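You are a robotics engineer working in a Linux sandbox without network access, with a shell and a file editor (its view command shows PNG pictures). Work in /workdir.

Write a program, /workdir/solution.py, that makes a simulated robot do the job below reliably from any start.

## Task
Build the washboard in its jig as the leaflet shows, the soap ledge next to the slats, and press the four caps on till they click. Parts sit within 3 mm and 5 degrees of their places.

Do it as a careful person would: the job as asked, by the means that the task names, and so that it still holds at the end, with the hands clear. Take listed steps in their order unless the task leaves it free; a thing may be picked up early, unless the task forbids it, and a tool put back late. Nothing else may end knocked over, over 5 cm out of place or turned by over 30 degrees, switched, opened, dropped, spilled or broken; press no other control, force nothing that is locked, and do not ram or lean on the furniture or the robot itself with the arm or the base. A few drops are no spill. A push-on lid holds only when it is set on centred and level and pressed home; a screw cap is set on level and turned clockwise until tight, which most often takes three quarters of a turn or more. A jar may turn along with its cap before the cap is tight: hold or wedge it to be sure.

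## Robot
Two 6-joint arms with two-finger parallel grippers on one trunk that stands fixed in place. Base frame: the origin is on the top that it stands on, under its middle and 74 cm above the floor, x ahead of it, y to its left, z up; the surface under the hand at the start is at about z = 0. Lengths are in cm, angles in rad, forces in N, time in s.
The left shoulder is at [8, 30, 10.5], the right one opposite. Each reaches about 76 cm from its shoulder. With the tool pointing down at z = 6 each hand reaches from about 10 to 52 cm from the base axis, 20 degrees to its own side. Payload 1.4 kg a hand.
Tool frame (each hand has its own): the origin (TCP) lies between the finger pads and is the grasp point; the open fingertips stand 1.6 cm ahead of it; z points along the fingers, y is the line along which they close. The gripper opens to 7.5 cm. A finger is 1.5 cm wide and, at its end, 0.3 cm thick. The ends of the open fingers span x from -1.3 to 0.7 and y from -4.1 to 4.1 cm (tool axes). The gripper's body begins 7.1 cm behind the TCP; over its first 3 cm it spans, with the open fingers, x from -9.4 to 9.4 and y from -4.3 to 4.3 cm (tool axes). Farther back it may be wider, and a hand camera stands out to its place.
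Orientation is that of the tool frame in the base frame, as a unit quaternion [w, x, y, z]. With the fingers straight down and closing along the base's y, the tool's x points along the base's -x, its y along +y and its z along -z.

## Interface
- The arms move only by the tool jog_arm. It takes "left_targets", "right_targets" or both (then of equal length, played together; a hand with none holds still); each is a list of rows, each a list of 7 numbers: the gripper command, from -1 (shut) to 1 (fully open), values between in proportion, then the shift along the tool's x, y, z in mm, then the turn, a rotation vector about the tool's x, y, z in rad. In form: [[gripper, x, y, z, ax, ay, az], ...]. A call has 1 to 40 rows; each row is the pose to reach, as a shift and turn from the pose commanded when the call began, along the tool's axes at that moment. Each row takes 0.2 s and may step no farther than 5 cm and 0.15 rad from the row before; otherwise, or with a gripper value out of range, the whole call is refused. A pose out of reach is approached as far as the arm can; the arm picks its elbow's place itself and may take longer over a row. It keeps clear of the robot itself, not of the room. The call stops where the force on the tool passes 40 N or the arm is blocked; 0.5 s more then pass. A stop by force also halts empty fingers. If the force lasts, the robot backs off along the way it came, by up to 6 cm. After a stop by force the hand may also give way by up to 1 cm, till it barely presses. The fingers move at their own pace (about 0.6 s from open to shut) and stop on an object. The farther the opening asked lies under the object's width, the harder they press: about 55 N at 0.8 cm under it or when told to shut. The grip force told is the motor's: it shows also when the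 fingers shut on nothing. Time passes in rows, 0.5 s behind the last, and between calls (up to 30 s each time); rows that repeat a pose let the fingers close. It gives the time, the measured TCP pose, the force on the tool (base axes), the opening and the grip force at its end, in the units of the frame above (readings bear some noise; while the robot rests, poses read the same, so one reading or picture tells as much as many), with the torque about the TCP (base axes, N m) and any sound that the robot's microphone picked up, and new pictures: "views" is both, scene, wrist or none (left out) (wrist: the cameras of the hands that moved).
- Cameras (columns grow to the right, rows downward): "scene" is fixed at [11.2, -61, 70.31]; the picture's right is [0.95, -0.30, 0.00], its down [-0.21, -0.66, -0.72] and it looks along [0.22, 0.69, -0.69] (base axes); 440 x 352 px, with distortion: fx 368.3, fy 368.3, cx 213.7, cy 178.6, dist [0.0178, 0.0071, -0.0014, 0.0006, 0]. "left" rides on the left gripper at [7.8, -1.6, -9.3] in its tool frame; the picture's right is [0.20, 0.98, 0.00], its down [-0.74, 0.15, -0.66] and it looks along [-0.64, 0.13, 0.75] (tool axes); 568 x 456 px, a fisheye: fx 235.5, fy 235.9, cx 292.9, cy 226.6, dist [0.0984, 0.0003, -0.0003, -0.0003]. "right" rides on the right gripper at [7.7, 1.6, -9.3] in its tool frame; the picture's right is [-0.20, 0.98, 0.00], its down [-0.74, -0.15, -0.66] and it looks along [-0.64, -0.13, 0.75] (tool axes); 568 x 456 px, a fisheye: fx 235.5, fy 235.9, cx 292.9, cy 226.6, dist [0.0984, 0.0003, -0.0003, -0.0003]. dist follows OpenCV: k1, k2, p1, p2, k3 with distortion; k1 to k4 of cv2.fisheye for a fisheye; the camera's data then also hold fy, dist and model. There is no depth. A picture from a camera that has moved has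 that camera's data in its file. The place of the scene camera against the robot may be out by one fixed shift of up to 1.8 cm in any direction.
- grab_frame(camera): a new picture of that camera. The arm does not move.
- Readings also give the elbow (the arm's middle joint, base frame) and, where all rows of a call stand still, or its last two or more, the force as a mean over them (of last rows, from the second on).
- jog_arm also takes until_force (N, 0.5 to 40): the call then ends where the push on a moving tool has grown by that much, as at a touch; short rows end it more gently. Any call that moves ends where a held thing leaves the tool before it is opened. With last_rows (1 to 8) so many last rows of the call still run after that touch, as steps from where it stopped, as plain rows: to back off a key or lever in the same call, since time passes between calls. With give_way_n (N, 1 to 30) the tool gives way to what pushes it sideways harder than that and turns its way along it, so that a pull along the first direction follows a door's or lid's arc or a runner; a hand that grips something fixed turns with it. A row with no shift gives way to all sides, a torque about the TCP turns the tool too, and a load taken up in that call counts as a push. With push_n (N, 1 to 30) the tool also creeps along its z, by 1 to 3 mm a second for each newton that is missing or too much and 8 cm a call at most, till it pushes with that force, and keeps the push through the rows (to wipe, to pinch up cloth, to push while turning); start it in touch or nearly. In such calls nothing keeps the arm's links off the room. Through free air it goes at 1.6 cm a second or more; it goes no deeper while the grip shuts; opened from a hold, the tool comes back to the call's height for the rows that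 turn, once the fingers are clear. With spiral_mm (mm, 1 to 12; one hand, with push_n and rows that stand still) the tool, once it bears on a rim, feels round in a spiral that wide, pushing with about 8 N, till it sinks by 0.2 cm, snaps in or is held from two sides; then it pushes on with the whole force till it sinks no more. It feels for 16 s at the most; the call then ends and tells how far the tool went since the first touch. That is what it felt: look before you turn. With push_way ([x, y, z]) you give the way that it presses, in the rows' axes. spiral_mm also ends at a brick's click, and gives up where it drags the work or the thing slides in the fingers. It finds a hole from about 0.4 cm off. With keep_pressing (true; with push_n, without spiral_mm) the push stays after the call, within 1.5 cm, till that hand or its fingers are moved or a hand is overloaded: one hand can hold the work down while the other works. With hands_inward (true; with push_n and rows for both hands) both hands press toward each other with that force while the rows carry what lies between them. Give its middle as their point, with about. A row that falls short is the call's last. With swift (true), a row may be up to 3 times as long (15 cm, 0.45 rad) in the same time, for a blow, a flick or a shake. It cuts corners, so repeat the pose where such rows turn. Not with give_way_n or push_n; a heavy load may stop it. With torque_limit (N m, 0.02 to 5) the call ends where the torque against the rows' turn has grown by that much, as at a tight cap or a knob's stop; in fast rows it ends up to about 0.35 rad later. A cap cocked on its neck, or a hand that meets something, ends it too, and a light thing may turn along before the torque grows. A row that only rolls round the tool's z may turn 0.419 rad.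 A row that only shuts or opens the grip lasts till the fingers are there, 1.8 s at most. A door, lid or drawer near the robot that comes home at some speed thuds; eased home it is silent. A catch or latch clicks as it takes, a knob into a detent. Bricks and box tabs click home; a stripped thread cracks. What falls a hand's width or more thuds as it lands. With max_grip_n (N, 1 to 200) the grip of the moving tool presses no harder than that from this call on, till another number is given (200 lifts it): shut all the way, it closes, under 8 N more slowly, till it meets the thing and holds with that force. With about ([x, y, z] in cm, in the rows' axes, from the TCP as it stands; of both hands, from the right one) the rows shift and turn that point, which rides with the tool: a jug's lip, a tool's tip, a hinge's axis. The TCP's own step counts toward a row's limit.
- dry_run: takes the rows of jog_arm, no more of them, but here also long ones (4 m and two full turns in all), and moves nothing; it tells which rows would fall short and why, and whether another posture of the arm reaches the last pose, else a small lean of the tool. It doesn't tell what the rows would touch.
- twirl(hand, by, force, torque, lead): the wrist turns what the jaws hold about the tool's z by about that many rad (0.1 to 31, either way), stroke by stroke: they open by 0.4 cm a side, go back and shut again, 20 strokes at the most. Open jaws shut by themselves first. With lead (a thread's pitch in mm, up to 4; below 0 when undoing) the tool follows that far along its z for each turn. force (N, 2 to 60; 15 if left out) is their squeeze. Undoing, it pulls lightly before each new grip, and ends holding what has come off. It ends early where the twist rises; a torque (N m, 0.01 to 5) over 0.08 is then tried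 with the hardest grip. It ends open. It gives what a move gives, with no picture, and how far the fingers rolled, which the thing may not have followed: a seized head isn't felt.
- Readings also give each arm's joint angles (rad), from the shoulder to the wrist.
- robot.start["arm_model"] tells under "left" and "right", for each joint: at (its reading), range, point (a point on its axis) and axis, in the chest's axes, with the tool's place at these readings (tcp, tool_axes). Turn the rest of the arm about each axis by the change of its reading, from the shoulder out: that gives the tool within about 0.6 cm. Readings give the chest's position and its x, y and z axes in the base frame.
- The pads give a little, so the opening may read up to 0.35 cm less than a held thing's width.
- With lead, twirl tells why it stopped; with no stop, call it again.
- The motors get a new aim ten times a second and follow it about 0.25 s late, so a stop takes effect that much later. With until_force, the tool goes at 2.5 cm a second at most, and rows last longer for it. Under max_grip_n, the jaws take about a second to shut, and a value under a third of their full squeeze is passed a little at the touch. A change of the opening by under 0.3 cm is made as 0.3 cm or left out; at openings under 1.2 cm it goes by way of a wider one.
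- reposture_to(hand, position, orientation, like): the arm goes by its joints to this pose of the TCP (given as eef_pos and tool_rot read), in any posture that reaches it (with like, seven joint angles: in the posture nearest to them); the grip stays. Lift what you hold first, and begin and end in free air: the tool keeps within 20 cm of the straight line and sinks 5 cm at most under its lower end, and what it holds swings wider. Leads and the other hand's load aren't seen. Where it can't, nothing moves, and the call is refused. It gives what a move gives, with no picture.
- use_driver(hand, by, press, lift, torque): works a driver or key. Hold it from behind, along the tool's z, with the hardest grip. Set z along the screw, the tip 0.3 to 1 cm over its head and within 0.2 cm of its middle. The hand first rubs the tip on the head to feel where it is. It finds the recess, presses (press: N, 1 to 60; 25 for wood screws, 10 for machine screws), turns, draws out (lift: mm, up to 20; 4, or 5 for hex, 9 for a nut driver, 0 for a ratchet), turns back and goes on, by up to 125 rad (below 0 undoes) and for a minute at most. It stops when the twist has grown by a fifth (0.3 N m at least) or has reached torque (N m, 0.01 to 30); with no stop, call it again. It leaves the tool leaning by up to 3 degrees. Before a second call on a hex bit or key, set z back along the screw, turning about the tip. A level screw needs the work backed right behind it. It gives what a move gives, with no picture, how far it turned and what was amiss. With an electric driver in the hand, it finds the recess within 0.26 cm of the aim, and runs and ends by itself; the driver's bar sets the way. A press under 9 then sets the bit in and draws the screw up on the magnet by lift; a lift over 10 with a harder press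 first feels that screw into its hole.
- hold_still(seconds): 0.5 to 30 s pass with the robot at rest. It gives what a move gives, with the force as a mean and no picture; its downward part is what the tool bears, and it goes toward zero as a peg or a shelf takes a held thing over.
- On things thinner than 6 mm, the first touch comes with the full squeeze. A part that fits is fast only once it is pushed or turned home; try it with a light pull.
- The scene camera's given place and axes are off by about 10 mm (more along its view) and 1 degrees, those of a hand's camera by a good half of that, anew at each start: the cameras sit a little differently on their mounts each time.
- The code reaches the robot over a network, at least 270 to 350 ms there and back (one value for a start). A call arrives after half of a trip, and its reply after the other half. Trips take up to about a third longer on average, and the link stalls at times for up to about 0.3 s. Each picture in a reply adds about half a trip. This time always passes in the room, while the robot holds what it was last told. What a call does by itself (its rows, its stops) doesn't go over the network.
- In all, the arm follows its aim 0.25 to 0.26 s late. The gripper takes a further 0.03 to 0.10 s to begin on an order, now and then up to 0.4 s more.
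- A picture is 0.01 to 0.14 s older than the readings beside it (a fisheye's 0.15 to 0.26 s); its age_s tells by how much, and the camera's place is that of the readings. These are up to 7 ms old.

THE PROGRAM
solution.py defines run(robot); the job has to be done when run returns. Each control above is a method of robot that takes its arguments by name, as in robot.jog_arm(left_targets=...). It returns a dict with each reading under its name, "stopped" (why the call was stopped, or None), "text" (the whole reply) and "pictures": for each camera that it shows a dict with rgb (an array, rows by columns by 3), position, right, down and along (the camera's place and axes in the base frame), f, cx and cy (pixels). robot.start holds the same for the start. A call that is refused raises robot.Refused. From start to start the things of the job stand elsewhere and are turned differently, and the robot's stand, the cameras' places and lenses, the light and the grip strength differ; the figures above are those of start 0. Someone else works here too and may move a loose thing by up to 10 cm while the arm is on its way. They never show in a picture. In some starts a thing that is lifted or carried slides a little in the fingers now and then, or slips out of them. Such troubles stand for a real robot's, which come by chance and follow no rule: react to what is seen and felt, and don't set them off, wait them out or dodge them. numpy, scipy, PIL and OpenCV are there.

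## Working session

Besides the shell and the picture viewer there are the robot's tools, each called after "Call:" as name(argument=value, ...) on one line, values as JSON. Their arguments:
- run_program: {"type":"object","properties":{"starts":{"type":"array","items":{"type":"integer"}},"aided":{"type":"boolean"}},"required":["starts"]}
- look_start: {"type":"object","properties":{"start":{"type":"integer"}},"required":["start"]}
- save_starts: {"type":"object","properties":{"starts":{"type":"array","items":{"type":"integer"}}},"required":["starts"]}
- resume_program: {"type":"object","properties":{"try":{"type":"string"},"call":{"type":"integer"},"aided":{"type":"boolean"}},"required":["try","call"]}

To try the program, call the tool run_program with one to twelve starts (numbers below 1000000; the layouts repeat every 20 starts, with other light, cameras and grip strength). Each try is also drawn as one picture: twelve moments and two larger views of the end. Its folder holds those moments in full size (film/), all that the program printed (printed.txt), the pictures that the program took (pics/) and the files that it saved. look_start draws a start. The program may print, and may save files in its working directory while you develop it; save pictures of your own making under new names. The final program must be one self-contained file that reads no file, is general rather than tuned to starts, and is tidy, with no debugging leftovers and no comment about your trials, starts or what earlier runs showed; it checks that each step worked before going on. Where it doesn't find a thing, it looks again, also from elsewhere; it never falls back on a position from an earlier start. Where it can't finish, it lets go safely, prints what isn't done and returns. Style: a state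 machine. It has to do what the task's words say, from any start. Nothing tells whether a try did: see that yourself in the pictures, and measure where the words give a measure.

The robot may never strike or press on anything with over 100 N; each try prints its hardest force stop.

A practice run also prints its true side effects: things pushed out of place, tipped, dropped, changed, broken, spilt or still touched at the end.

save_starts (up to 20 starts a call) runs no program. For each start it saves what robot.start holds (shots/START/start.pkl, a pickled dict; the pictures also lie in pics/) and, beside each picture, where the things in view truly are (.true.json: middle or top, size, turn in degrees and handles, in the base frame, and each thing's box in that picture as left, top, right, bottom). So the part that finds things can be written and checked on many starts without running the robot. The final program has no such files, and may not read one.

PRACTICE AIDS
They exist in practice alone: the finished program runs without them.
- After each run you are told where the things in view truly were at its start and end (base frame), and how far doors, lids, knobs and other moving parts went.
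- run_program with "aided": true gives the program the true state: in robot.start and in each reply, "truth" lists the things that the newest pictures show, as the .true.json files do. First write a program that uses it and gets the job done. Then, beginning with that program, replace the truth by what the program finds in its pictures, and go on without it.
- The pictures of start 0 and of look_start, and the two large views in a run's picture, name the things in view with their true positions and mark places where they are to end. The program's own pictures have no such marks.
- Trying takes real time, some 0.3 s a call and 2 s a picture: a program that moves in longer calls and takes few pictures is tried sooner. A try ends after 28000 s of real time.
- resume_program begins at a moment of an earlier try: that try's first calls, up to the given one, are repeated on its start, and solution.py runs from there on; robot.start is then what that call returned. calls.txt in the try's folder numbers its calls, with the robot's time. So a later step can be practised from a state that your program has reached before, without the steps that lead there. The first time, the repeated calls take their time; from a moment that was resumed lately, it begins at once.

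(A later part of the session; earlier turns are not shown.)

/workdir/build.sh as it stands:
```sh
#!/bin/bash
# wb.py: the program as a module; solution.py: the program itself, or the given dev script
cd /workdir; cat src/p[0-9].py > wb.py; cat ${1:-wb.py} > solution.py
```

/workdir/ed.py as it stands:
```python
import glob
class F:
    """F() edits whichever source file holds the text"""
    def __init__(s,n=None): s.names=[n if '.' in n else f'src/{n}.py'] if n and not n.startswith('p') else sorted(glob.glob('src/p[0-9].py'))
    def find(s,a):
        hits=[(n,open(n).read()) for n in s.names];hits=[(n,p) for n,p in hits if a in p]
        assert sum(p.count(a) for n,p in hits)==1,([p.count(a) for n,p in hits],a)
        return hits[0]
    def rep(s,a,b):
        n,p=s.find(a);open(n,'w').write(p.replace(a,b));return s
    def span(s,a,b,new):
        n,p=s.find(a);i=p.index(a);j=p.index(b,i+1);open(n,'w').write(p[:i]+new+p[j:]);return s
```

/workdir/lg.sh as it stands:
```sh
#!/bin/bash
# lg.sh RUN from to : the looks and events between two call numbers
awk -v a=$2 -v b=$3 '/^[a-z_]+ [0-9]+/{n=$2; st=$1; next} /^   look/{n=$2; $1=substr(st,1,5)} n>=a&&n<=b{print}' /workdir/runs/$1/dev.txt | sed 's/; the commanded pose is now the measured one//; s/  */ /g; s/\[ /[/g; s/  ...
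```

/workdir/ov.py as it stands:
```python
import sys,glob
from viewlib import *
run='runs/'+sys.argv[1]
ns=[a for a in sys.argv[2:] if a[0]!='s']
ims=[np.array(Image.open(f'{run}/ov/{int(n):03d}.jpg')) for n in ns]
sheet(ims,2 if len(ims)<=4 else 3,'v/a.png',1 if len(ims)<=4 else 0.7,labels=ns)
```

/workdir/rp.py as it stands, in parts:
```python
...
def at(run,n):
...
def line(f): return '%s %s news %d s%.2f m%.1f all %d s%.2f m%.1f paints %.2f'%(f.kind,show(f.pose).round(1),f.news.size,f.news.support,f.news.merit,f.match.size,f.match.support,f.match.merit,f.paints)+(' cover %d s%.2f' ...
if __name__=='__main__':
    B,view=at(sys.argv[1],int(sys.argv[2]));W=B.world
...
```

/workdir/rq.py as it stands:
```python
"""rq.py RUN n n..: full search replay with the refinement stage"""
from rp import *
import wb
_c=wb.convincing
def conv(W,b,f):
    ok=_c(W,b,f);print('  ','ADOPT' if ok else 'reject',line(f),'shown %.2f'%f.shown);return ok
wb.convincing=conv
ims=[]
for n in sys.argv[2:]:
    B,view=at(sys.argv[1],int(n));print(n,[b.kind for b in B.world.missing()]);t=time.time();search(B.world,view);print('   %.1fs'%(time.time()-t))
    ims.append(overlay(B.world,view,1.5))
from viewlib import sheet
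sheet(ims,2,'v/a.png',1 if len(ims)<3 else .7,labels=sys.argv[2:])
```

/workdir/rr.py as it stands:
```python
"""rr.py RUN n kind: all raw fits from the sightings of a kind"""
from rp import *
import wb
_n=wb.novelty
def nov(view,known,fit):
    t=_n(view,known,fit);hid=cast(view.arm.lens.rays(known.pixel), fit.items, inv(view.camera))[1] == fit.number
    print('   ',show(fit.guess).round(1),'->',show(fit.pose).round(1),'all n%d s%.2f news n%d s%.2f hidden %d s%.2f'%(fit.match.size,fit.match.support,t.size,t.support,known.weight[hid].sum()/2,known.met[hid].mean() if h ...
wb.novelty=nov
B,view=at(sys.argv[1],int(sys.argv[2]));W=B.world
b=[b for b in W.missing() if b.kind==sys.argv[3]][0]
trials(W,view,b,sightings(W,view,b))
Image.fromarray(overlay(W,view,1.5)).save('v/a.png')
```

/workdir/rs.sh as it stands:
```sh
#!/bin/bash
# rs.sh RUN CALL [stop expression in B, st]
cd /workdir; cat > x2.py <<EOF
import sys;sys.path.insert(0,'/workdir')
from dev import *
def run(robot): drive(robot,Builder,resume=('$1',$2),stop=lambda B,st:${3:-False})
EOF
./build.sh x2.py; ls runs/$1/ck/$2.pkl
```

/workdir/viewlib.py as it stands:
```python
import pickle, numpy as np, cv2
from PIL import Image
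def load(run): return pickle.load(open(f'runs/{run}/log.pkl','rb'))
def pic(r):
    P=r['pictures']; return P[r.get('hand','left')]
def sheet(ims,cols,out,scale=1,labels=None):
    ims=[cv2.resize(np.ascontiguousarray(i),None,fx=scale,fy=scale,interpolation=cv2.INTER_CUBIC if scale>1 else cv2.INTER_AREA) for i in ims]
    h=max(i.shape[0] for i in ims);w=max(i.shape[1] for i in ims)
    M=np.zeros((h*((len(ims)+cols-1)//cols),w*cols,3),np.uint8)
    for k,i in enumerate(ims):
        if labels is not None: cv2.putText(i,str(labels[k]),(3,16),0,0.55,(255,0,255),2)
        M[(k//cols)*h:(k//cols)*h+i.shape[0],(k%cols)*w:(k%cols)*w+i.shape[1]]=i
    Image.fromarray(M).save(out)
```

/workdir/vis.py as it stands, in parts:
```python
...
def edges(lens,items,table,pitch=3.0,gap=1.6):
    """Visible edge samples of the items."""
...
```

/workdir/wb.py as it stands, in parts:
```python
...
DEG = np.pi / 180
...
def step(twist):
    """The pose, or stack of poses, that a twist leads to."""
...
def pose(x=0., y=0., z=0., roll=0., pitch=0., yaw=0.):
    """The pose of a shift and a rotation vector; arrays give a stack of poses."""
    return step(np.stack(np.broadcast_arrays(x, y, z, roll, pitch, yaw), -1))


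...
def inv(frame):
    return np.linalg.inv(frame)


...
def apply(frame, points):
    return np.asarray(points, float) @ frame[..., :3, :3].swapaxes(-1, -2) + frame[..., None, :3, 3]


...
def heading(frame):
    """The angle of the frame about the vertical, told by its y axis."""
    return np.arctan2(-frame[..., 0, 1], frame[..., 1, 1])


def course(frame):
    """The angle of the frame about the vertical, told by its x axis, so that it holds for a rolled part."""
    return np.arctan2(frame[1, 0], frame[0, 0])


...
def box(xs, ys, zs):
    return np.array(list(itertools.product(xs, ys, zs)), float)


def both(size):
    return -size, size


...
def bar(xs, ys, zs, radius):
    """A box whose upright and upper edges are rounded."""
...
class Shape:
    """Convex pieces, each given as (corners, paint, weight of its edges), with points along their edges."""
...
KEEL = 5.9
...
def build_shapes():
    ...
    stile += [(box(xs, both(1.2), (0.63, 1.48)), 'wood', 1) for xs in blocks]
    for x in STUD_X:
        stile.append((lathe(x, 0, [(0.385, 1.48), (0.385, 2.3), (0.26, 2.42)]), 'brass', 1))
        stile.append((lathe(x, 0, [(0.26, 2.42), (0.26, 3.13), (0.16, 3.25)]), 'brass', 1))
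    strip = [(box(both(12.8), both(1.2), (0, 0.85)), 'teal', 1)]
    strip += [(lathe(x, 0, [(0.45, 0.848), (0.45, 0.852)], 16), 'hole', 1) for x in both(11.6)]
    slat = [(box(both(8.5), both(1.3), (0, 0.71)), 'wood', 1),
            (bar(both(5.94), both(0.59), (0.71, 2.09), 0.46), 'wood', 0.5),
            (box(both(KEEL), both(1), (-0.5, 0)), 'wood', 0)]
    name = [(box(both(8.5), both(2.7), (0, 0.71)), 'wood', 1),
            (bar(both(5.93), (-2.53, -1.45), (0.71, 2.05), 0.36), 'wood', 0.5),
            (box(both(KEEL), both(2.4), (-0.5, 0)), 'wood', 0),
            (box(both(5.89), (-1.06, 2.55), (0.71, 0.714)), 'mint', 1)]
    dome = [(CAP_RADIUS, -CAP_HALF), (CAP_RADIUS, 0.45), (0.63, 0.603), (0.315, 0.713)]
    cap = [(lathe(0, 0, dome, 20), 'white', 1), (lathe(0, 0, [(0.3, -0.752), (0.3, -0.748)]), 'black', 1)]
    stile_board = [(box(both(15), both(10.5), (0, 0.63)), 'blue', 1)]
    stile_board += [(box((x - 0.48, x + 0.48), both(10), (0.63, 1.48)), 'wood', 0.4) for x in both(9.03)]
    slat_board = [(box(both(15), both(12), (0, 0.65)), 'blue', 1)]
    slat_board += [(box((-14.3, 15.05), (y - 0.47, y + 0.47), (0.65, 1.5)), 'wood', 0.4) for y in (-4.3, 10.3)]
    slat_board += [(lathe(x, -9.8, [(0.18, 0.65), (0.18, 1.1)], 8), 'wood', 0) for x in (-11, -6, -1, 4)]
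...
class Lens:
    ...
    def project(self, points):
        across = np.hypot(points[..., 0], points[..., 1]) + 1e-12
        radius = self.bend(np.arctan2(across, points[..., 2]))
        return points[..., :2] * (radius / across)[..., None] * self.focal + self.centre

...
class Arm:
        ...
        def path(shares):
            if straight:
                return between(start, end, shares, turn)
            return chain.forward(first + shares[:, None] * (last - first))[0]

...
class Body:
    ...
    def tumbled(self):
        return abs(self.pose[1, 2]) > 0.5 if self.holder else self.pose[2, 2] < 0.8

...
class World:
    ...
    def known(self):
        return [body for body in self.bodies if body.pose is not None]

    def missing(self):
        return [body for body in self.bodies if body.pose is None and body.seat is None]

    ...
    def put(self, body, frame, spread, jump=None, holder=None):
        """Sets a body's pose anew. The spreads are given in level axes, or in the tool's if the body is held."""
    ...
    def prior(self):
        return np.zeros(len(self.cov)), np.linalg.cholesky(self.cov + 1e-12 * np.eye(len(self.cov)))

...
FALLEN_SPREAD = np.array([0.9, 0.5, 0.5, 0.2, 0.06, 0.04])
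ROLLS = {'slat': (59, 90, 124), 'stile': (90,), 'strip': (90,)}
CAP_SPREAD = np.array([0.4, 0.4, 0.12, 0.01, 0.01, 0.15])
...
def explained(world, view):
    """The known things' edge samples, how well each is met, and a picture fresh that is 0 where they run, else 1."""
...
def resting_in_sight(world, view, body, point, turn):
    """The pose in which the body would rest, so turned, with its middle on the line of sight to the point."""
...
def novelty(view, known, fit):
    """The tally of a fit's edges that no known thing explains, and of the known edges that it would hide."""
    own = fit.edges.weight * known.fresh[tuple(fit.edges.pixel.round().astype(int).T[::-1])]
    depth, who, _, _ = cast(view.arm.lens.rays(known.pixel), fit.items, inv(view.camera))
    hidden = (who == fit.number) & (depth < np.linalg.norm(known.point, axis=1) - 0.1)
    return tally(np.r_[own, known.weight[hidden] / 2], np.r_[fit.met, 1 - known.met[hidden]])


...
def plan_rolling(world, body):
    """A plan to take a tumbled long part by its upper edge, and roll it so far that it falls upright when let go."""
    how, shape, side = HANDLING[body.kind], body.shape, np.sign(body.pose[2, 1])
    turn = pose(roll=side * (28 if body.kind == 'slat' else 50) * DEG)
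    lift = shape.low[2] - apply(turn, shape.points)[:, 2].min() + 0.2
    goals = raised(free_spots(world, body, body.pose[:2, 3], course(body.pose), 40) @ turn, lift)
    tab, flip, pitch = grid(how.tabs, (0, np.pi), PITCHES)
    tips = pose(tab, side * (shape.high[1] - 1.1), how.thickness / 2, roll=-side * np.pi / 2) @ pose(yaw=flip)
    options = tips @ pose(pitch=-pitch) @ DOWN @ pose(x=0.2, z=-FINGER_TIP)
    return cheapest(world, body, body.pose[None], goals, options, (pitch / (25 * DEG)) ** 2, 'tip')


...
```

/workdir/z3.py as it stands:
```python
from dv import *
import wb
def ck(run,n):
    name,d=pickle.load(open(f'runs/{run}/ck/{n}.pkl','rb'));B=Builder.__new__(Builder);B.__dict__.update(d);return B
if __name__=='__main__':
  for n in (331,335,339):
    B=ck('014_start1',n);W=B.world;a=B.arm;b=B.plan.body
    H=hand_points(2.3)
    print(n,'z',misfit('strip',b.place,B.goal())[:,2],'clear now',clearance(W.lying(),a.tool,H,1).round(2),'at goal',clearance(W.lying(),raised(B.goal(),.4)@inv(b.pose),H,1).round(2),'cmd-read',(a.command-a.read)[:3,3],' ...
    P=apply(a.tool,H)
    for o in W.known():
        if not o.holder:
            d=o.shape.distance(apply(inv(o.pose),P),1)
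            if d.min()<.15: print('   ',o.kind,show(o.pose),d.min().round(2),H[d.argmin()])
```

```bash
cd /workdir && W=130 ./lg.sh 026_start16 190 330 | head -40
```

```text
 LOSE slat [32.9 -6.8 6.3 -.3 .2 -91.1] n155 s.77
find 196 r
 found slat [31.7 -10.8 3.7 63.9 -.4 87.2] n154 s.73
== slat 3 right tip at [31.7 -10.8 3.7 63.9 -.4 87.2] cost 1.4 grip [7.3 1.8 .4 -90. -0. -4.] t 560.0
exami 198 r slat n155 s.69 off [9.8 4.89 10.44 -14.4 52.04 166.09] j253 s.78
reach 203 r slat n97 s.54 off [.26 -.17 2.09 .47 .49 .08] j282 s.75
reach 205 r slat n152 s.60 off [-.23 .13 -.55 .38 -.58 -1.29] j218 s.72
reach 207 r slat n142 s.56 off [-.01 .2 -.22 -.15 -.6 -1.26] j235 s.73
carry 210 r slat n120 s.57 off [-2.27 17.29 -5.54 29.97 55.32 53.45] G [.03 .1 -.06 .02 -.19 .76] j286 s.74
carry 213 r slat n143 s.66 off [-1.85 .72 1.17 .83 -.56 -.22] G [-1.89 .03 -.07 .16 -.12 .58] j91 s.61
align 215 r slat n143 s.65 off [-.07 .33 .47 -.25 .27 .04] G [-1.89 .03 -.07 .16 -.12 .58] j68 s.53
align 217 r slat n143 s.66 off [-.13 .29 .42 -.08 -.06 -.1] G [-1.89 .03 -.07 .16 -.12 .58] j70 s.56
lower 219 r slat n131 s.71 off [-1.92 .07 .6 -.45 .66 .42] G [-3.62 -.03 -.07 .28 -.06 .87] j61 s.54
 LOSE slat [35.2 -28.6 2.5 27.6 .4 11.8] n131 s.71
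check 223 r
find 226 r
 found slat [38.9 -28.6 2. 61.8 1.1 12.2] n152 s.66
== slat 3 right seat at [25.2 -25.8 1.6 -.3 0. -91.3] cost .9 grip [1.6 0. 2.7 -0. -8. 180.] t 647.5
exami 228 r slat n121 s.72 off [.57 .07 4.02 .17 -.53 .37] j114 s.77
reach 230 r slat n144 s.71 off [.31 .18 2.03 .14 -.1 -0.] j110 s.73
reach 232 r slat n153 s.71 off [-.02 0. -.02 .18 -.08 -.17] j83 s.68
carry 235 r slat n158 s.75 off [23.06 -6.38 .39 -.98 -.29 -.11] G [-.01 0. .04 .01 -.02 .2] j114 s.71
carry 237 r slat n128 s.71 off [.2 .02 1.99 -.5 -.27 .07] G [-.01 0. .04 .01 -.02 .2] j592 s.63
align 239 r slat n118 s.70 off [-.05 -.15 .96 -.15 -.1 .02] G [-.01 0. .04 .01 -.02 .2] j589 s.65
align 241 r slat n126 s.73 off [.07 -.13 1.17 -.14 -.25 .09] G [-.01 0. .04 .01 -.02 .2] j588 s.64
lower 244 r slat n127 s.71 off [-.02 .03 .04 .56 -.08 .08] G [-.01 0. .04 .01 -.02 .2] j579 s.66
check 248 r slat n120 s.69 off [-.01 .03 .05 .2 -.21 -.09] j495 s.63
== slat 4 right seat at [20.8 -25.7 1.6 -.1 .1 -91.2] cost 1.5 grip [1.4 -0. 2.6 0. -0. 180.] t 711.1
```

```bash
cd /workdir && python ov.py 026_start16 213 219 223 226; python rr.py 026_start16 226 slat >/tmp/o.txt; grep -v "news n[0-9]* s0.[0-4]" /tmp/o.txt | cut -c1-150; python ov.py 026_start16 213 219 223 226
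```

```text
    [ 39.  -28.6   1.3   0.    0.1  14. ] -> [ 38.7 -28.6   1.5   7.    0.8  14. ] all n142 s0.59 news n140 s0.59 hidden 0 s0.00
    [ 38.7 -27.9   1.9  59.    0.1  13.9] -> [ 38.9 -28.5   2.1  62.1   1.4  11.4] all n152 s0.66 news n151 s0.66 hidden 2 s0.43
    [ 38.8 -27.7   2.1  89.9   0.1 -76. ] -> [  38.7  -27.9    2.1   88.8    0.3 -153.1] all n90 s0.70 news n90 s0.70 hidden 1 s0.39
    [  38.8  -27.9    2.2   56.     0.1 -165.9] -> [  38.6  -28.2    2.4   57.6   -0.4 -165.2] all n139 s0.53 news n139 s0.52 hidden 2 s0.70
    [ 39.1 -29.3   1.9 -59.    0.1  14.1] -> [ 39.1 -29.1   1.2 -68.3   1.4  17.5] all n151 s0.61 news n151 s0.61 hidden 2 s0.79
    [ 39.2 -29.5   2.1 -89.9   0.1 104. ] -> [  39.2  -29.3    2.   -88.1   -0.3 -155.7] all n103 s0.61 news n103 s0.60 hidden 2 s0.73
    [  39.2  -29.3    2.2  -56.     0.1 -166.1] -> [  39.1  -29.2    2.3  -60.5    0.9 -167.5] all n111 s0.69 news n109 s0.68 hidden 1 s0.48
    [ 40.7 -28.1   1.3   0.    0.1  14. ] -> [ 40.2 -28.2   1.6   6.6   1.1  14.1] all n133 s0.61 news n141 s0.59 hidden 9 s0.70
    [ 40.5 -27.2   2.1  89.9   0.1 -76. ] -> [  40.4  -27.5    2.1   88.3    0.2 -159.8] all n82 s0.59 news n83 s0.60 hidden 3 s0.47
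    [  40.7  -27.4    2.2   56.     0.1 -165.9] -> [  41.3  -27.4    2.7   61.3    2.4 -161.6] all n134 s0.59 news n138 s0.58 hidden 6 s0.63
    [ 40.9 -28.8   1.9 -59.    0.1  14.1] -> [ 40.5 -28.8   1.4 -71.   -0.9  12.1] all n141 s0.53 news n143 s0.54 hidden 5 s0.59
    [ 41.  -29.    2.1 -89.9   0.1 104. ] -> [  40.6  -28.9    2.   -88.1   -0.1 -162.8] all n94 s0.59 news n95 s0.59 hidden 2 s0.66
    [  41.   -28.8    2.2  -56.     0.1 -166.1] -> [  40.6  -29.     2.4  -85.4   -0.  -165.3] all n99 s0.55 news n98 s0.55 hidden 3 s0.71
    [ 36.7 -29.1   1.3   0.    0.1  14. ] -> [ 36.2 -29.3   1.4   7.1  -1.2  14.1] all n140 s0.59 news n138 s0.60 hidden 0 s0.54
    [ 36.5 -28.2   2.1  89.9   0.1 -76. ] -> [  36.6  -28.4    2.    88.4    0.1 -161.7] all n88 s0.58 news n88 s0.58 hidden 0 s0.00
    [  36.5  -28.4    2.3   56.     0.1 -165.9] -> [  36.4  -28.6    2.5   61.7   -1.  -167.6] all n153 s0.56 news n153 s0.56 hidden 0 s0.00
    [ 36.9 -29.8   1.9 -59.    0.1  14.1] -> [ 37.1 -29.6   1.6 -71.5  -0.7  12.1] all n161 s0.49 news n160 s0.50 hidden 0 s0.00
    [ 36.9 -30.    2.1 -89.9   0.1 104. ] -> [  36.4  -30.     2.2  -87.8   -0.4 -156.4] all n90 s0.59 news n89 s0.60 hidden 0 s0.00
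```

View /workdir/v/a.png

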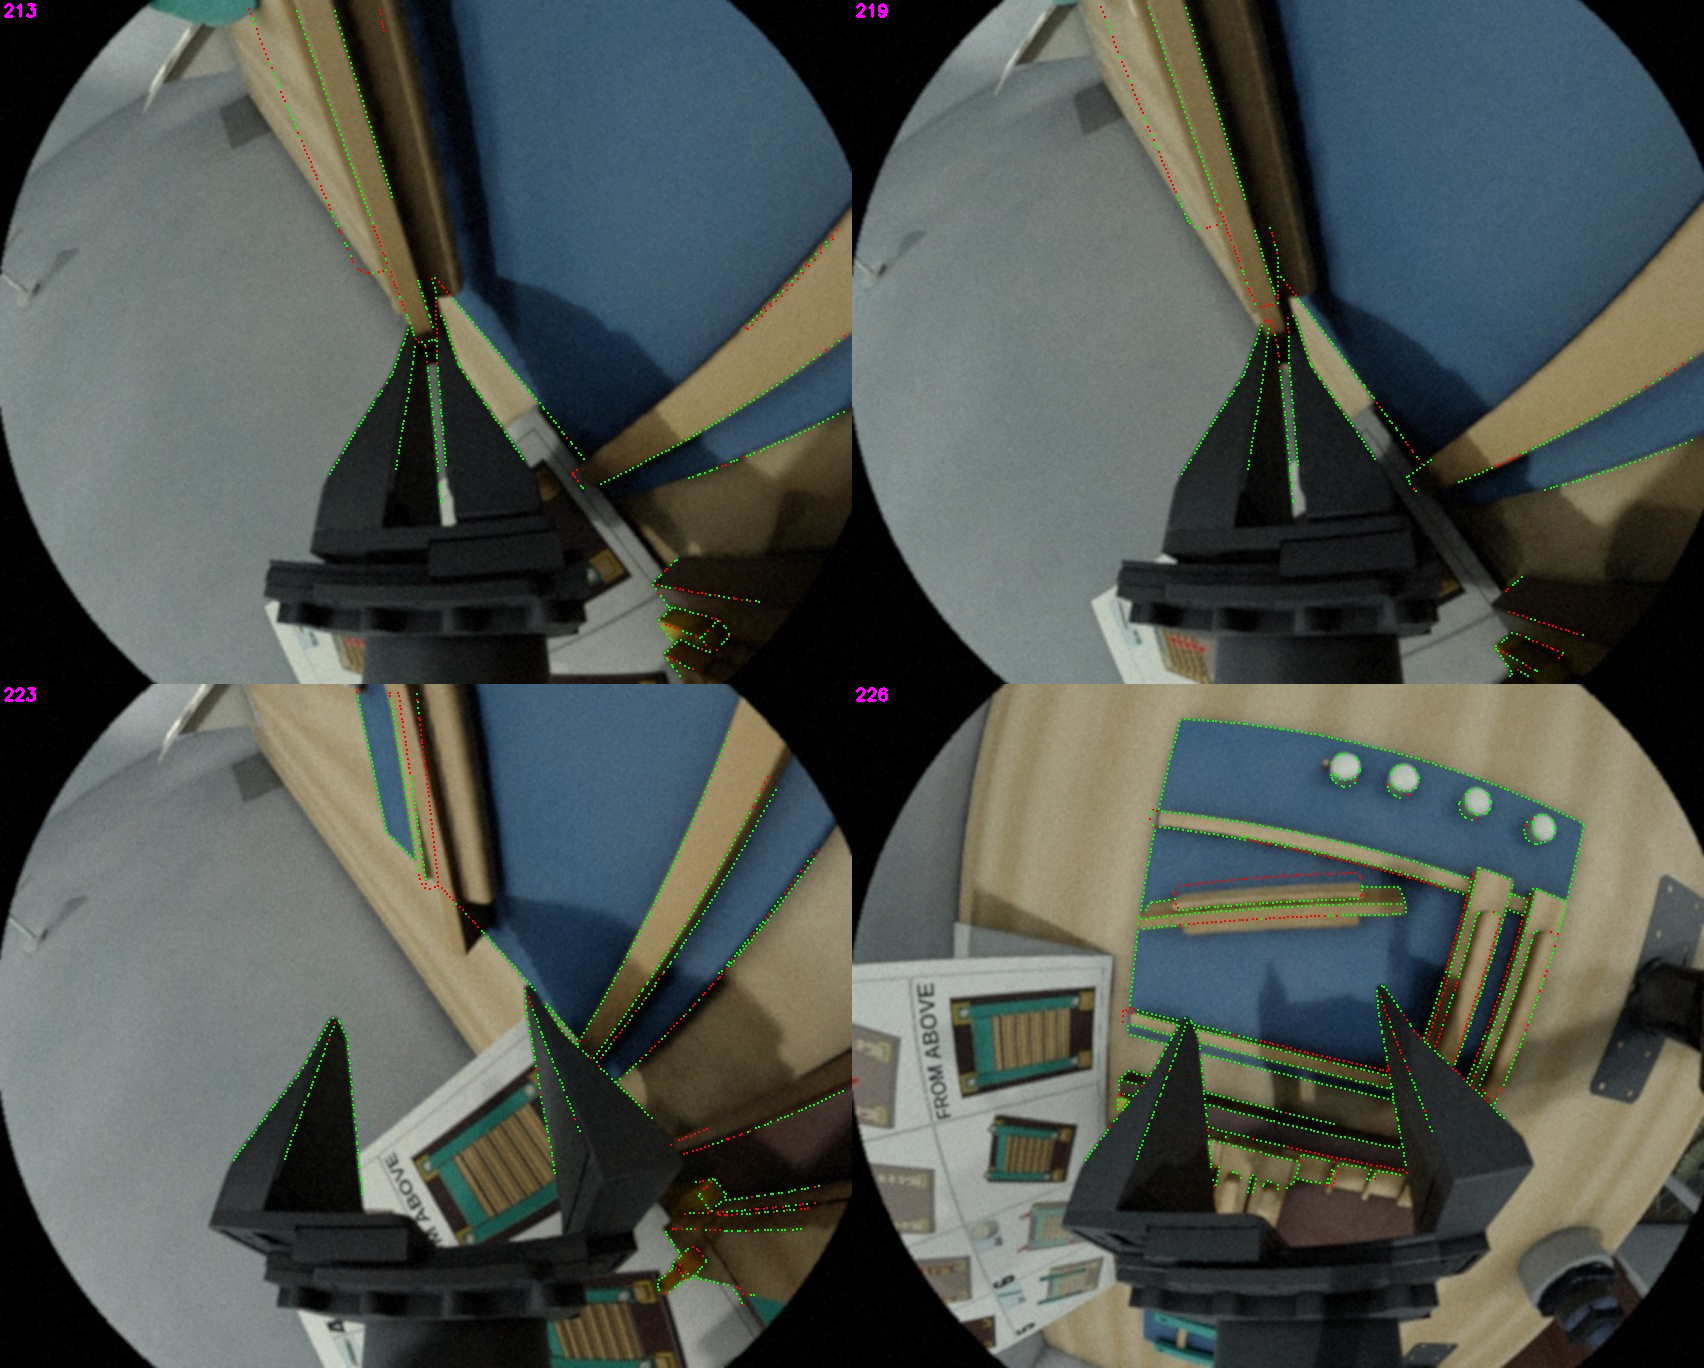

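```bash
cd /workdir && cat > zz.py <<'EOF'
"""zz.py RUN:n:u:v:h ... raw crops"""
import sys,glob,os,pickle,numpy as np,cv2
from viewlib import sheet
ims=[]
for a in sys.argv[1:]:
    run,n,u,v,h=a.split(':');n,u,v,h=map(int,(n,u,v,h));run=glob.glob('runs/'+run+'*')[0]
    L=pickle.load(open(run+'/log.pkl','rb'));off=min(int(os.path.basename(f)[:-4]) for f in glob.glob(run+'/ck/*.pkl'))
    name,kw,r=L[n-off];im=np.pad(r['pictures'][kw['camera']]['rgb'],((h,h),(h,h),(0,0)))[v:v+2*h,u:u+2*h]
    im=(255*(im/255.)**.7).astype(np.uint8)
    ims.append(cv2.resize(im,(500,500),interpolation=cv2.INTER_CUBIC))
sheet(ims,min(3,len(ims)),'v/a.png',1,labels=[a.split(':')[1] for a in sys.argv[1:]])
EOF
python zz.py 026:196:335:165:95 026:198:280:150:110 026:226:280:150:100 026:213:270:170:80 026:223:300:120:80 025:241:350:130:100
```

```text
(no output)
```

View /workdir/v/a.png

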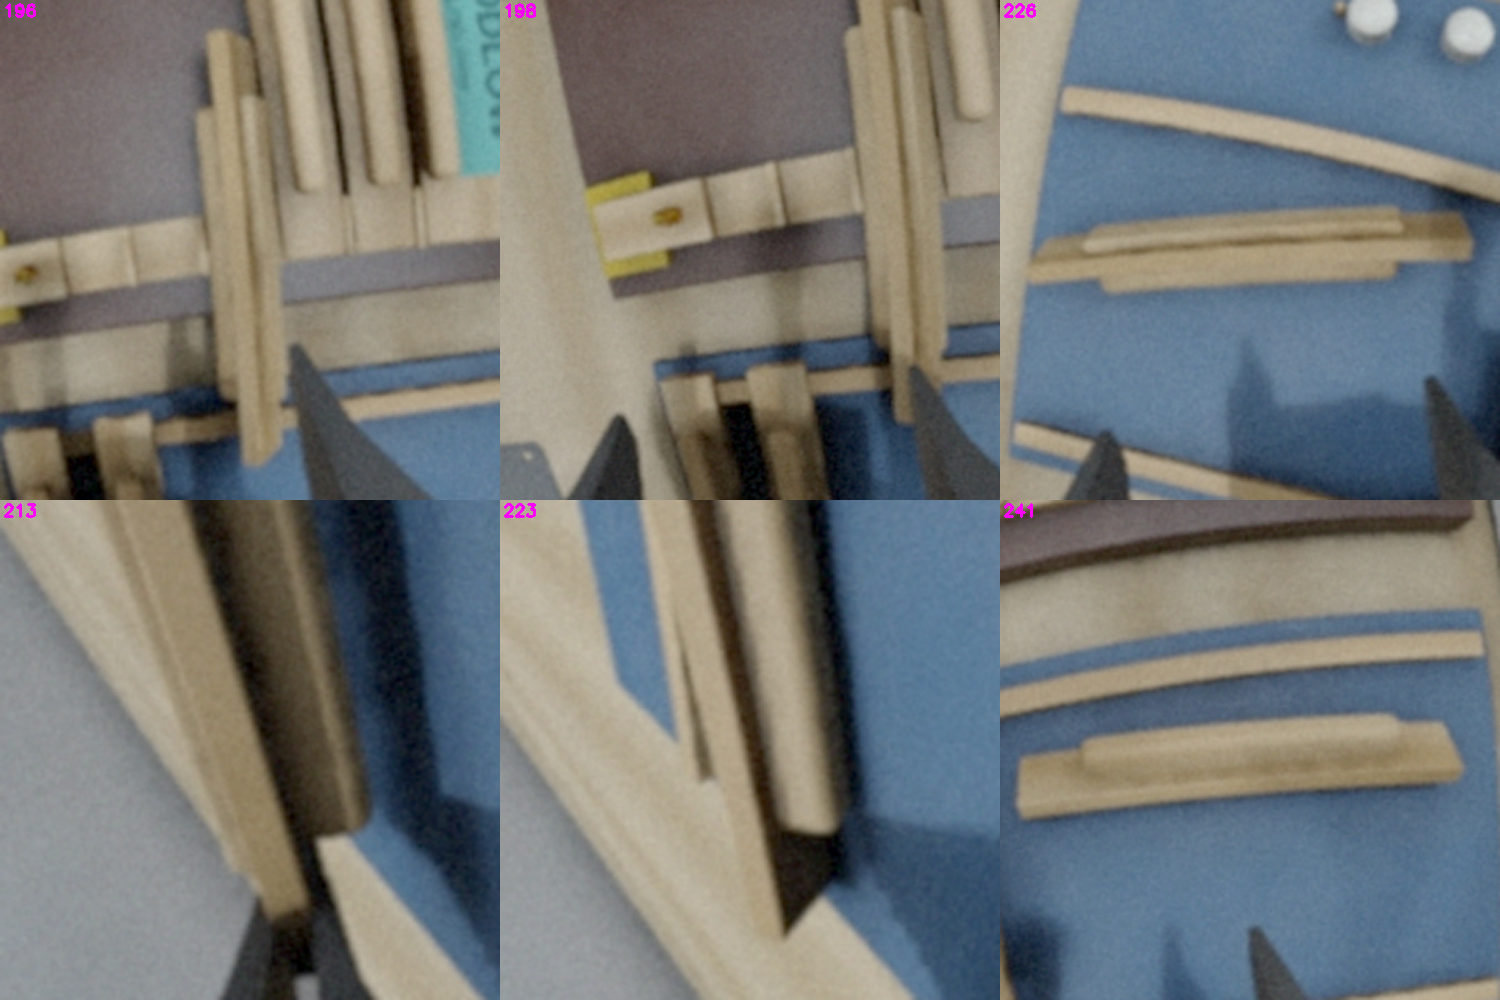

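```bash
cd /workdir && grep -n "def show" -A4 dv.py && cat > kf.py <<'EOF'
from rp import *
import wb
from viewlib import sheet
def slat(kw=1.,kh=.5,kl=5.9,w=1,r=None):
    keel=box(both(kl),both(kw),(-kh,0)) if not r else bar(both(kl),both(kw),(0,kh),r)*(1,1,-1)
    return Shape([(box(both(8.5), both(1.3), (0, 0.71)), 'wood', 1),(bar(both(5.94), both(0.59), (0.71, 2.09), 0.46), 'wood', 0.5),(keel,'wood',w)])
def draw(view,fit,P,h=None):
    c=view.arm.lens.project(apply(inv(view.camera),apply(P,[(4,0,.7)])))[0];h=h or 55
    u,v=c.astype(int);k=500/(2*h)
    im=np.pad(np.clip(view.image,0,255),((h,h),(h,h),(0,0)))[v:v+2*h,u:u+2*h];im=cv2.resize((255*(im/255.)**.7).astype(np.uint8),(500,500),interpolation=cv2.INTER_CUBIC)
    for p,m in zip(fit.edges.pixel,fit.met): cv2.circle(im,tuple(((p-(u-h,v-h)+.5)*k).astype(int).tolist()),2,(0,255,0) if m>.5 else (255,0,0),-1)
    return im
def tryfit(B,view,b,pt,yaw,roll):
    W=B.world;cov=W.cov.copy();b.pose=None;known=explained(W,view)
    g=resting_in_sight(W,view,b,np.array(pt,float),pose(yaw=yaw*DEG)@pose(roll=roll*DEG));W.put(b,g,FALLEN_SPREAD*(1,1,1,.5,1,1))
    fit=W.fit(view,W.prior(),[b]);fit.pose=g@step(fit.belief[0][b.slot]);fit.number=3+W.known().index(b);fit.kind=b.kind;fit.news=novelty(view,known,fit);b.pose=None;W.cov=cov;return fit
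def roll(P): return np.arctan2(P[2,1],P[2,2])/DEG
CASES=[('026_start16',196,(32,-10.8,4.2),87),('026_start16',198,(32,-10.8,4.2),87),('026_start16',226,(38.8,-28.4,2),13),('025_start16',241,(37.1,-22.4,2.2),-3)]
def load(run,n,pt):
    B,view=at(run,n);W=B.world
    b=next((b for b in W.missing() if b.kind=='slat'),None) or B.plan.body
    return B,view,b
if __name__=='__main__':
  ims=[];lab=[]
  for run,n,pt,yaw in CASES:
    B,view,b=load(run,n,pt);b.shape=slat(*eval(sys.argv[1]));out=[]
    for r in (0,59,90,124,-59,-90,-124):
        f=tryfit(B,view,b,pt,yaw,r);out.append((f.match.merit,r,f))
    print(n,' | '.join('%d>%.0f n%d s%.2f m%.0f'%(r,roll(f.pose),f.match.size,f.match.support,m) for m,r,f in out))
    for m,r,f in sorted(out,key=lambda o:-o[0])[:2]: ims.append(draw(view,f,f.pose));lab.append('%d: %.0f'%(n,roll(f.pose)))
  sheet(ims,4,'v/a.png',.9,labels=lab)
EOF
python kf.py "1.,.5,5.9,1"
```

```text
35:def show(T): d=diff(np.eye(4),T);return np.r_[T[:3,3],np.degrees([np.arcsin(T[2,1]),-np.arcsin(T[2,0]),heading(T)])]
36-def init_truth(W,TR,spread=(.06,.06,.03,.002,.002,.008)):
37-    for k,T in TR:
38-        b=[b for b in W.missing() if b.kind==k]
39-        if not b or (k=='cap' and T[2,3]<1): continue
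196 0>-2 n99 s0.52 m-3 | 59>62 n150 s0.62 m11 | 90>94 n113 s0.57 m3 | 124>132 n154 s0.56 m2 | -59>-66 n134 s0.62 m9 | -90>-93 n97 s0.53 m-2 | -124>-120 n152 s0.64 m13
198 0>-1 n120 s0.56 m2 | 59>65 n200 s0.58 m7 | 90>94 n134 s0.64 m13 | 124>134 n192 s0.54 m-1 | -59>-64 n179 s0.66 m20 | -90>-91 n140 s0.65 m14 | -124>-116 n295 s0.57 m5
226 0>6 n125 s0.60 m6 | 59>62 n202 s0.54 m-1 | 90>91 n106 s0.62 m7 | 124>119 n242 s0.56 m2 | -59>-68 n191 s0.66 m21 | -90>-91 n142 s0.71 m23 | -124>-115 n200 s0.67 m25
241 0>7 n153 s0.71 m24 | 59>63 n211 s0.56 m3 | 90>87 n142 s0.59 m6 | 124>123 n180 s0.67 m22 | -59>-42 n134 s0.80 m34 | -90>-87 n166 s0.55 m-0 | -124>-124 n239 s0.55 m-1
```

View /workdir/v/a.png

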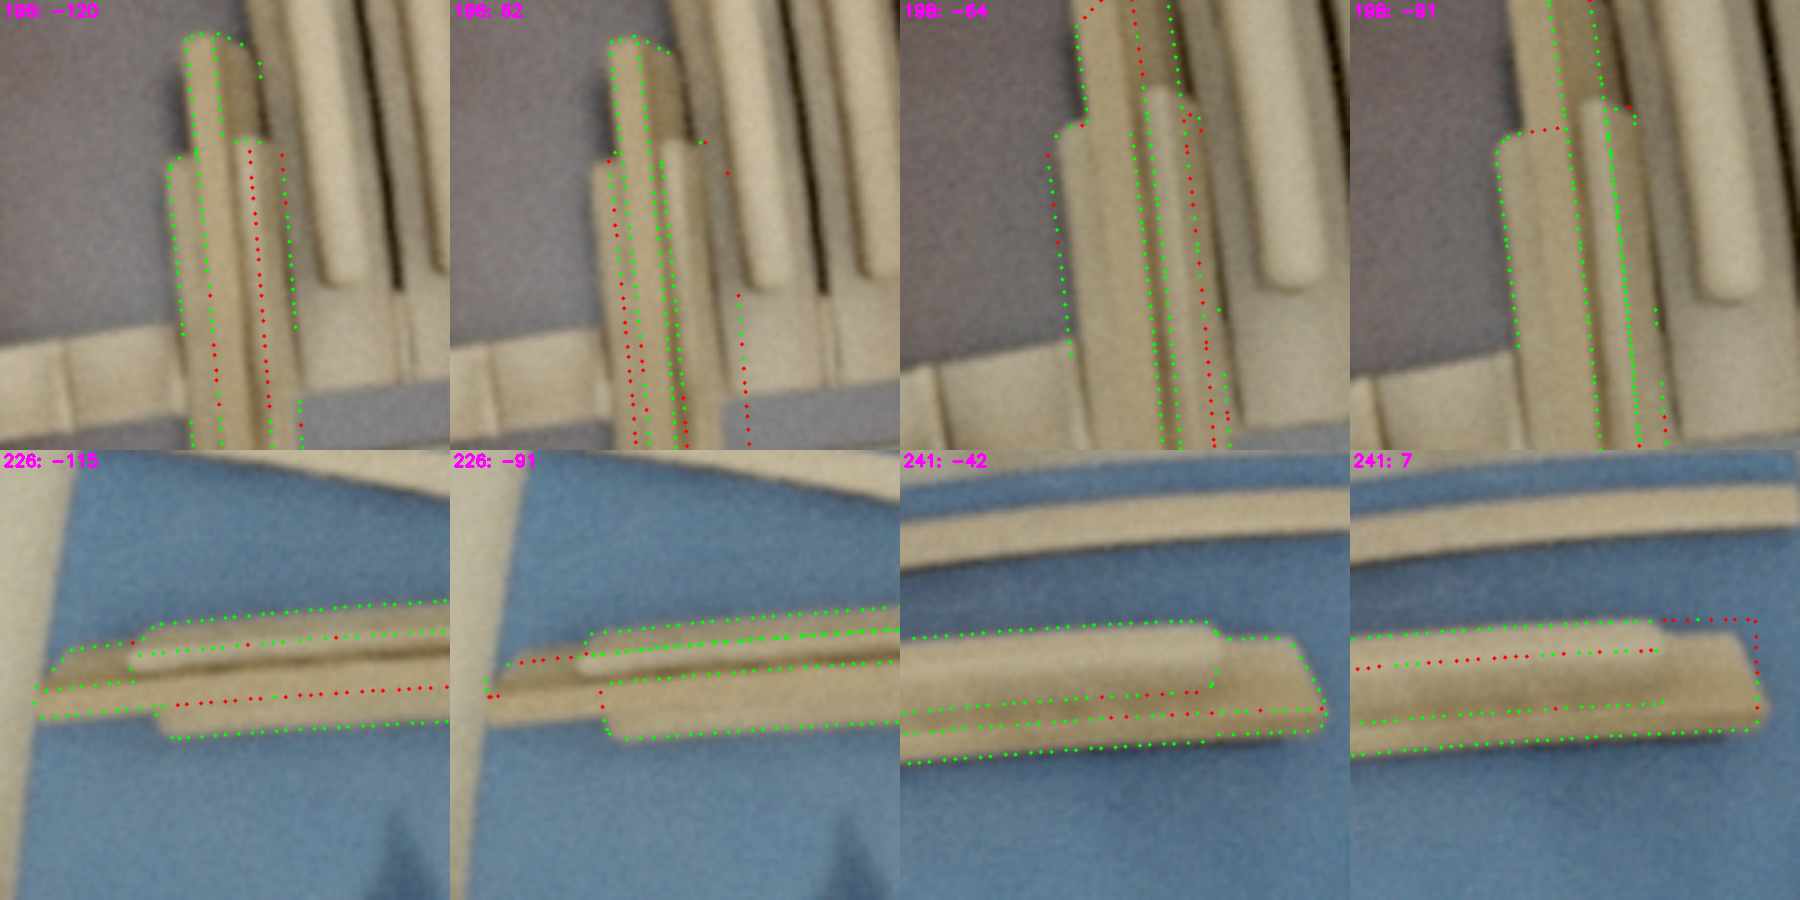

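```bash
cd /workdir && cat > kg.py <<'EOF'
from kf import *
S=[(load(run,n,pt),pt,yaw,r) for (run,n,pt,yaw),r in zip(CASES[:3],(-120,-120,-116))]
for r in (None,.2,.35):
  for kh in (.4,.5,.6):
    row=''
    for kw in (.6,.7,.8,.9,1.):
        fs=[]
        for (B,view,b),pt,yaw,ro in S:
            b.shape=slat(kw,kh,5.9,1,r);fs.append(tryfit(B,view,b,pt,yaw,ro))
        row+=' %.1f: s%.2f m%3.0f |'%(kw,np.mean([f.match.support for f in fs]),sum(f.match.merit for f in fs))
    print(r,kh,row)
EOF
python kg.py
```

```text
None 0.4  0.6: s0.68 m 99 | 0.7: s0.67 m 96 | 0.8: s0.65 m 78 | 0.9: s0.61 m 39 | 1.0: s0.63 m 42 |
None 0.5  0.6: s0.71 m122 | 0.7: s0.70 m117 | 0.8: s0.67 m 93 | 0.9: s0.64 m 63 | 1.0: s0.62 m 38 |
None 0.6  0.6: s0.68 m102 | 0.7: s0.67 m 95 | 0.8: s0.65 m 82 | 0.9: s0.64 m 61 | 1.0: s0.64 m 53 |
0.2 0.4  0.6: s0.67 m 73 | 0.7: s0.68 m 80 | 0.8: s0.68 m 80 | 0.9: s0.66 m 66 | 1.0: s0.68 m 55 |
0.2 0.5  0.6: s0.72 m103 | 0.7: s0.71 m102 | 0.8: s0.69 m 87 | 0.9: s0.67 m 61 | 1.0: s0.70 m 65 |
0.2 0.6  0.6: s0.73 m115 | 0.7: s0.71 m107 | 0.8: s0.68 m 86 | 0.9: s0.66 m 59 | 1.0: s0.68 m 63 |
0.35 0.4  0.6: s0.67 m 77 | 0.7: s0.67 m 74 | 0.8: s0.66 m 72 | 0.9: s0.65 m 62 | 1.0: s0.66 m 45 |
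0.35 0.5  0.6: s0.69 m 88 | 0.7: s0.69 m 89 | 0.8: s0.68 m 85 | 0.9: s0.66 m 65 | 1.0: s0.68 m 58 |
0.35 0.6  0.6: s0.72 m111 | 0.7: s0.72 m106 | 0.8: s0.68 m 86 | 0.9: s0.66 m 59 | 1.0: s0.69 m 63 |
```

```bash
cd /workdir && sed -i 's/for r in (None,.2,.35)/for r in (None,.15,.25)/; s/for kh in (.4,.5,.6)/for kh in (.5,.6,.7)/; s/(.6,.7,.8,.9,1.)/(.4,.5,.55,.6,.65)/' kg.py && python kg.py && python kf.py ".6,.55,5.9,1"
```

```text
None 0.5  0.4: s0.66 m 78 | 0.5: s0.70 m112 | 0.6: s0.71 m121 | 0.6: s0.71 m122 | 0.7: s0.71 m120 |
None 0.6  0.4: s0.65 m 73 | 0.5: s0.67 m 93 | 0.6: s0.68 m 98 | 0.6: s0.68 m102 | 0.7: s0.67 m 99 |
None 0.7  0.4: s0.65 m 74 | 0.5: s0.64 m 72 | 0.6: s0.63 m 65 | 0.6: s0.63 m 60 | 0.7: s0.61 m 51 |
0.15 0.5  0.4: s0.67 m 75 | 0.5: s0.71 m100 | 0.6: s0.72 m107 | 0.6: s0.73 m110 | 0.7: s0.73 m110 |
0.15 0.6  0.4: s0.72 m106 | 0.5: s0.74 m119 | 0.6: s0.74 m121 | 0.6: s0.73 m116 | 0.7: s0.72 m111 |
0.15 0.7  0.4: s0.74 m120 | 0.5: s0.74 m121 | 0.6: s0.74 m119 | 0.6: s0.73 m113 | 0.7: s0.71 m103 |
0.25 0.5  0.4: s0.64 m 51 | 0.5: s0.69 m 86 | 0.6: s0.70 m 93 | 0.6: s0.71 m101 | 0.7: s0.71 m103 |
0.25 0.6  0.4: s0.70 m 93 | 0.5: s0.73 m112 | 0.6: s0.73 m117 | 0.6: s0.73 m116 | 0.7: s0.72 m110 |
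0.25 0.7  0.4: s0.73 m114 | 0.5: s0.73 m118 | 0.6: s0.73 m117 | 0.6: s0.73 m115 | 0.7: s0.72 m109 |
196 0>-3 n100 s0.55 m-0 | 59>60 n167 s0.64 m15 | 90>97 n118 s0.69 m17 | 124>126 n169 s0.51 m-7 | -59>-68 n129 s0.66 m14 | -90>-92 n103 s0.51 m-4 | -124>-117 n213 s0.68 m29
198 0>-1 n126 s0.53 m-2 | 59>65 n218 s0.60 m10 | 90>95 n138 s0.67 m17 | 124>119 n245 s0.51 m-9 | -59>-54 n124 s0.62 m8 | -90>-90 n140 s0.65 m14 | -124>-116 n282 s0.67 m34
226 0>6 n139 s0.60 m6 | 59>62 n216 s0.53 m-4 | 90>93 n121 s0.75 m24 | 124>122 n225 s0.51 m-9 | -59>-58 n165 s0.63 m13 | -90>-92 n147 s0.70 m22 | -124>-119 n263 s0.75 m52
241 0>7 n152 s0.71 m25 | 59>72 n194 s0.59 m7 | 90>87 n157 s0.60 m7 | 124>119 n261 s0.60 m12 | -59>-54 n152 s0.72 m25 | -90>-91 n168 s0.56 m2 | -124>-124 n245 s0.61 m15
```

View /workdir/v/a.png

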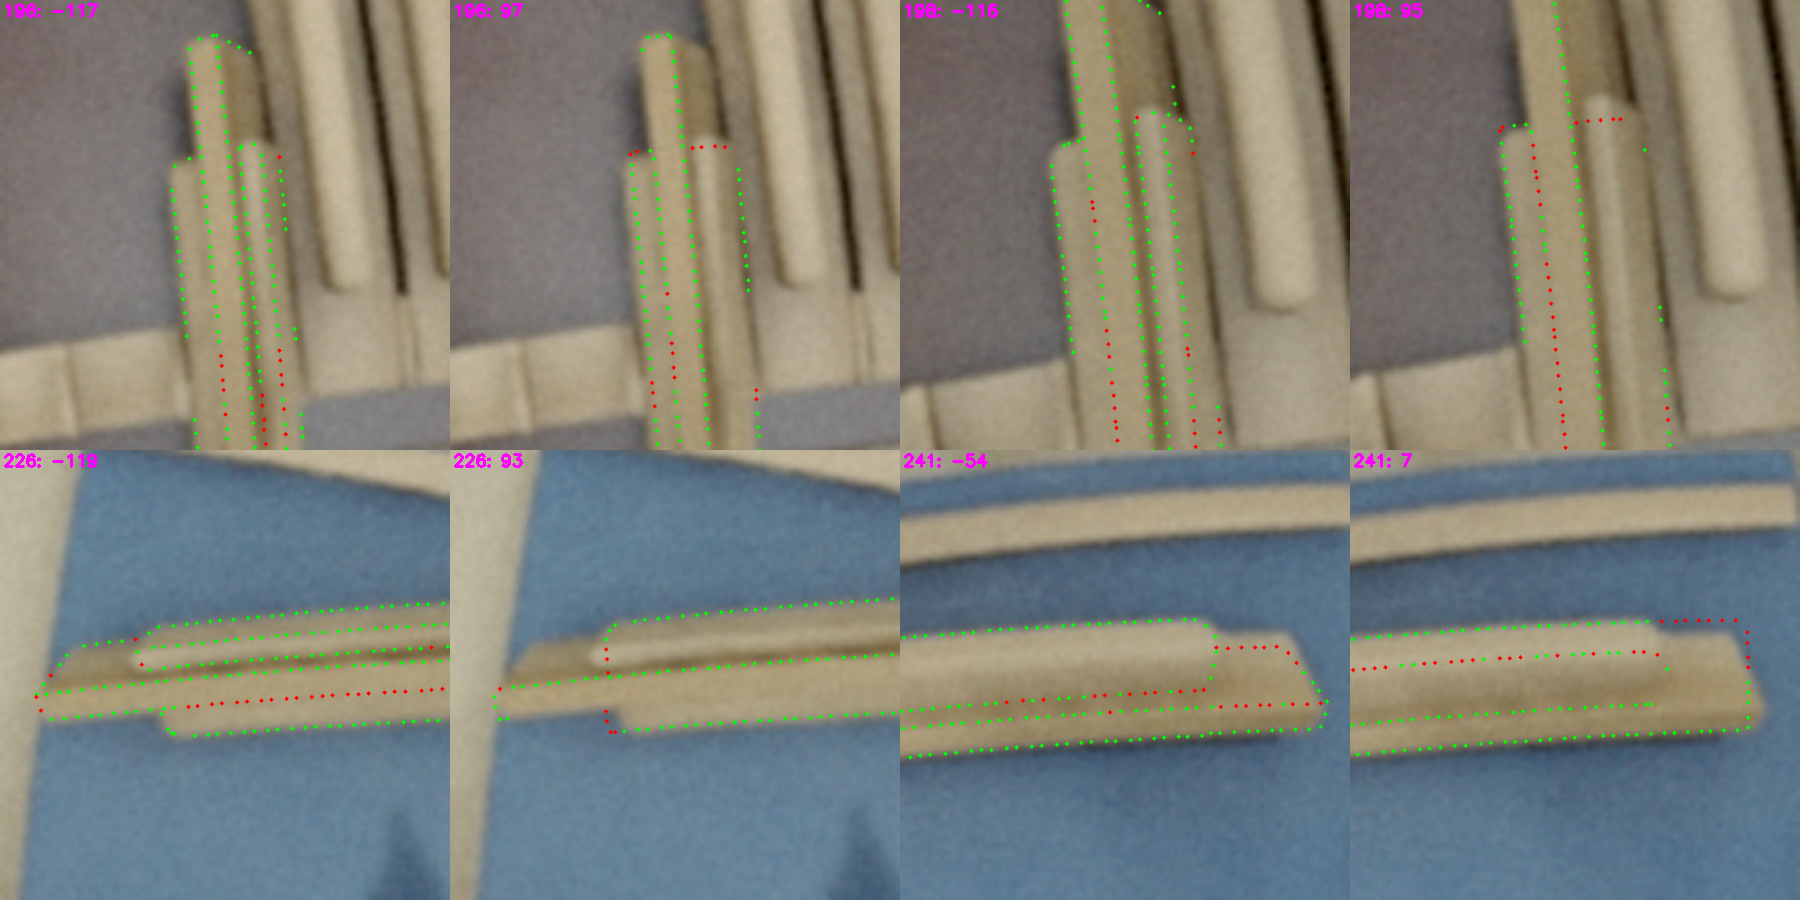

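```bash
cd /workdir && cat > e1.py <<'EOF'
from ed import F
f=F()
f.rep("(box(both(KEEL), both(1), (-0.5, 0)), 'wood', 0)]","(box(both(KEEL), both(0.59), (-0.5, 0)), 'wood', 1)]")
f.rep("(box(both(KEEL), both(2.4), (-0.5, 0)), 'wood', 0),","(box(both(KEEL), (-2.53, -1.45), (-0.5, 0)), 'wood', 0),")
f.rep("'slat': (59, 90, 124)","'slat': (36, 90, 117)")
f.rep("else self.pose[2, 2] < 0.8","else self.pose[2, 2] < 0.64")
f.rep("turn = pose(roll=side * (28 if body.kind == 'slat' else 50) * DEG)","turn = pose(roll=side * 46 * DEG)")
f.rep('''and roll it so far that it falls upright when let go."""''','''and roll it till it falls towards upright."""''')
F('dv.py').rep("np.degrees([np.arcsin(T[2,1]),-np.arcsin(T[2,0]),heading(T)])","np.degrees([np.arctan2(T[2,1],T[2,2]),-np.arcsin(T[2,0]),course(T)])")
EOF
python e1.py && ./build.sh && python rq.py 026_start16 196 226 && python rq.py 025_start16 241 && ./rs.sh 020_start16 190 "B.step.name=='the right strip' or CUR.R.n>380"
```

```text
196 ['slat']
   ADOPT slat [  32.4  -10.8    4.  -116.7    0.2   86.2] news 228 s0.73 m40.1 all 224 s0.69 m30.3 paints 0.81 shown 1.00
   6.4s
226 ['slat']
   ADOPT slat [  39.1  -29.2    2.4 -119.1    0.7   14.2] news 264 s0.76 m54.5 all 265 s0.75 m54.2 paints 0.75 shown 1.00
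   4.0s
241 ['slat']
   ADOPT slat [ 37.1 -22.8   1.6 -40.2   0.1  -3.9] news 136 s0.81 m34.9 all 136 s0.81 m34.9 paints 0.83 shown 1.00
   3.8s
runs/020_start16/ck/190.pkl
```

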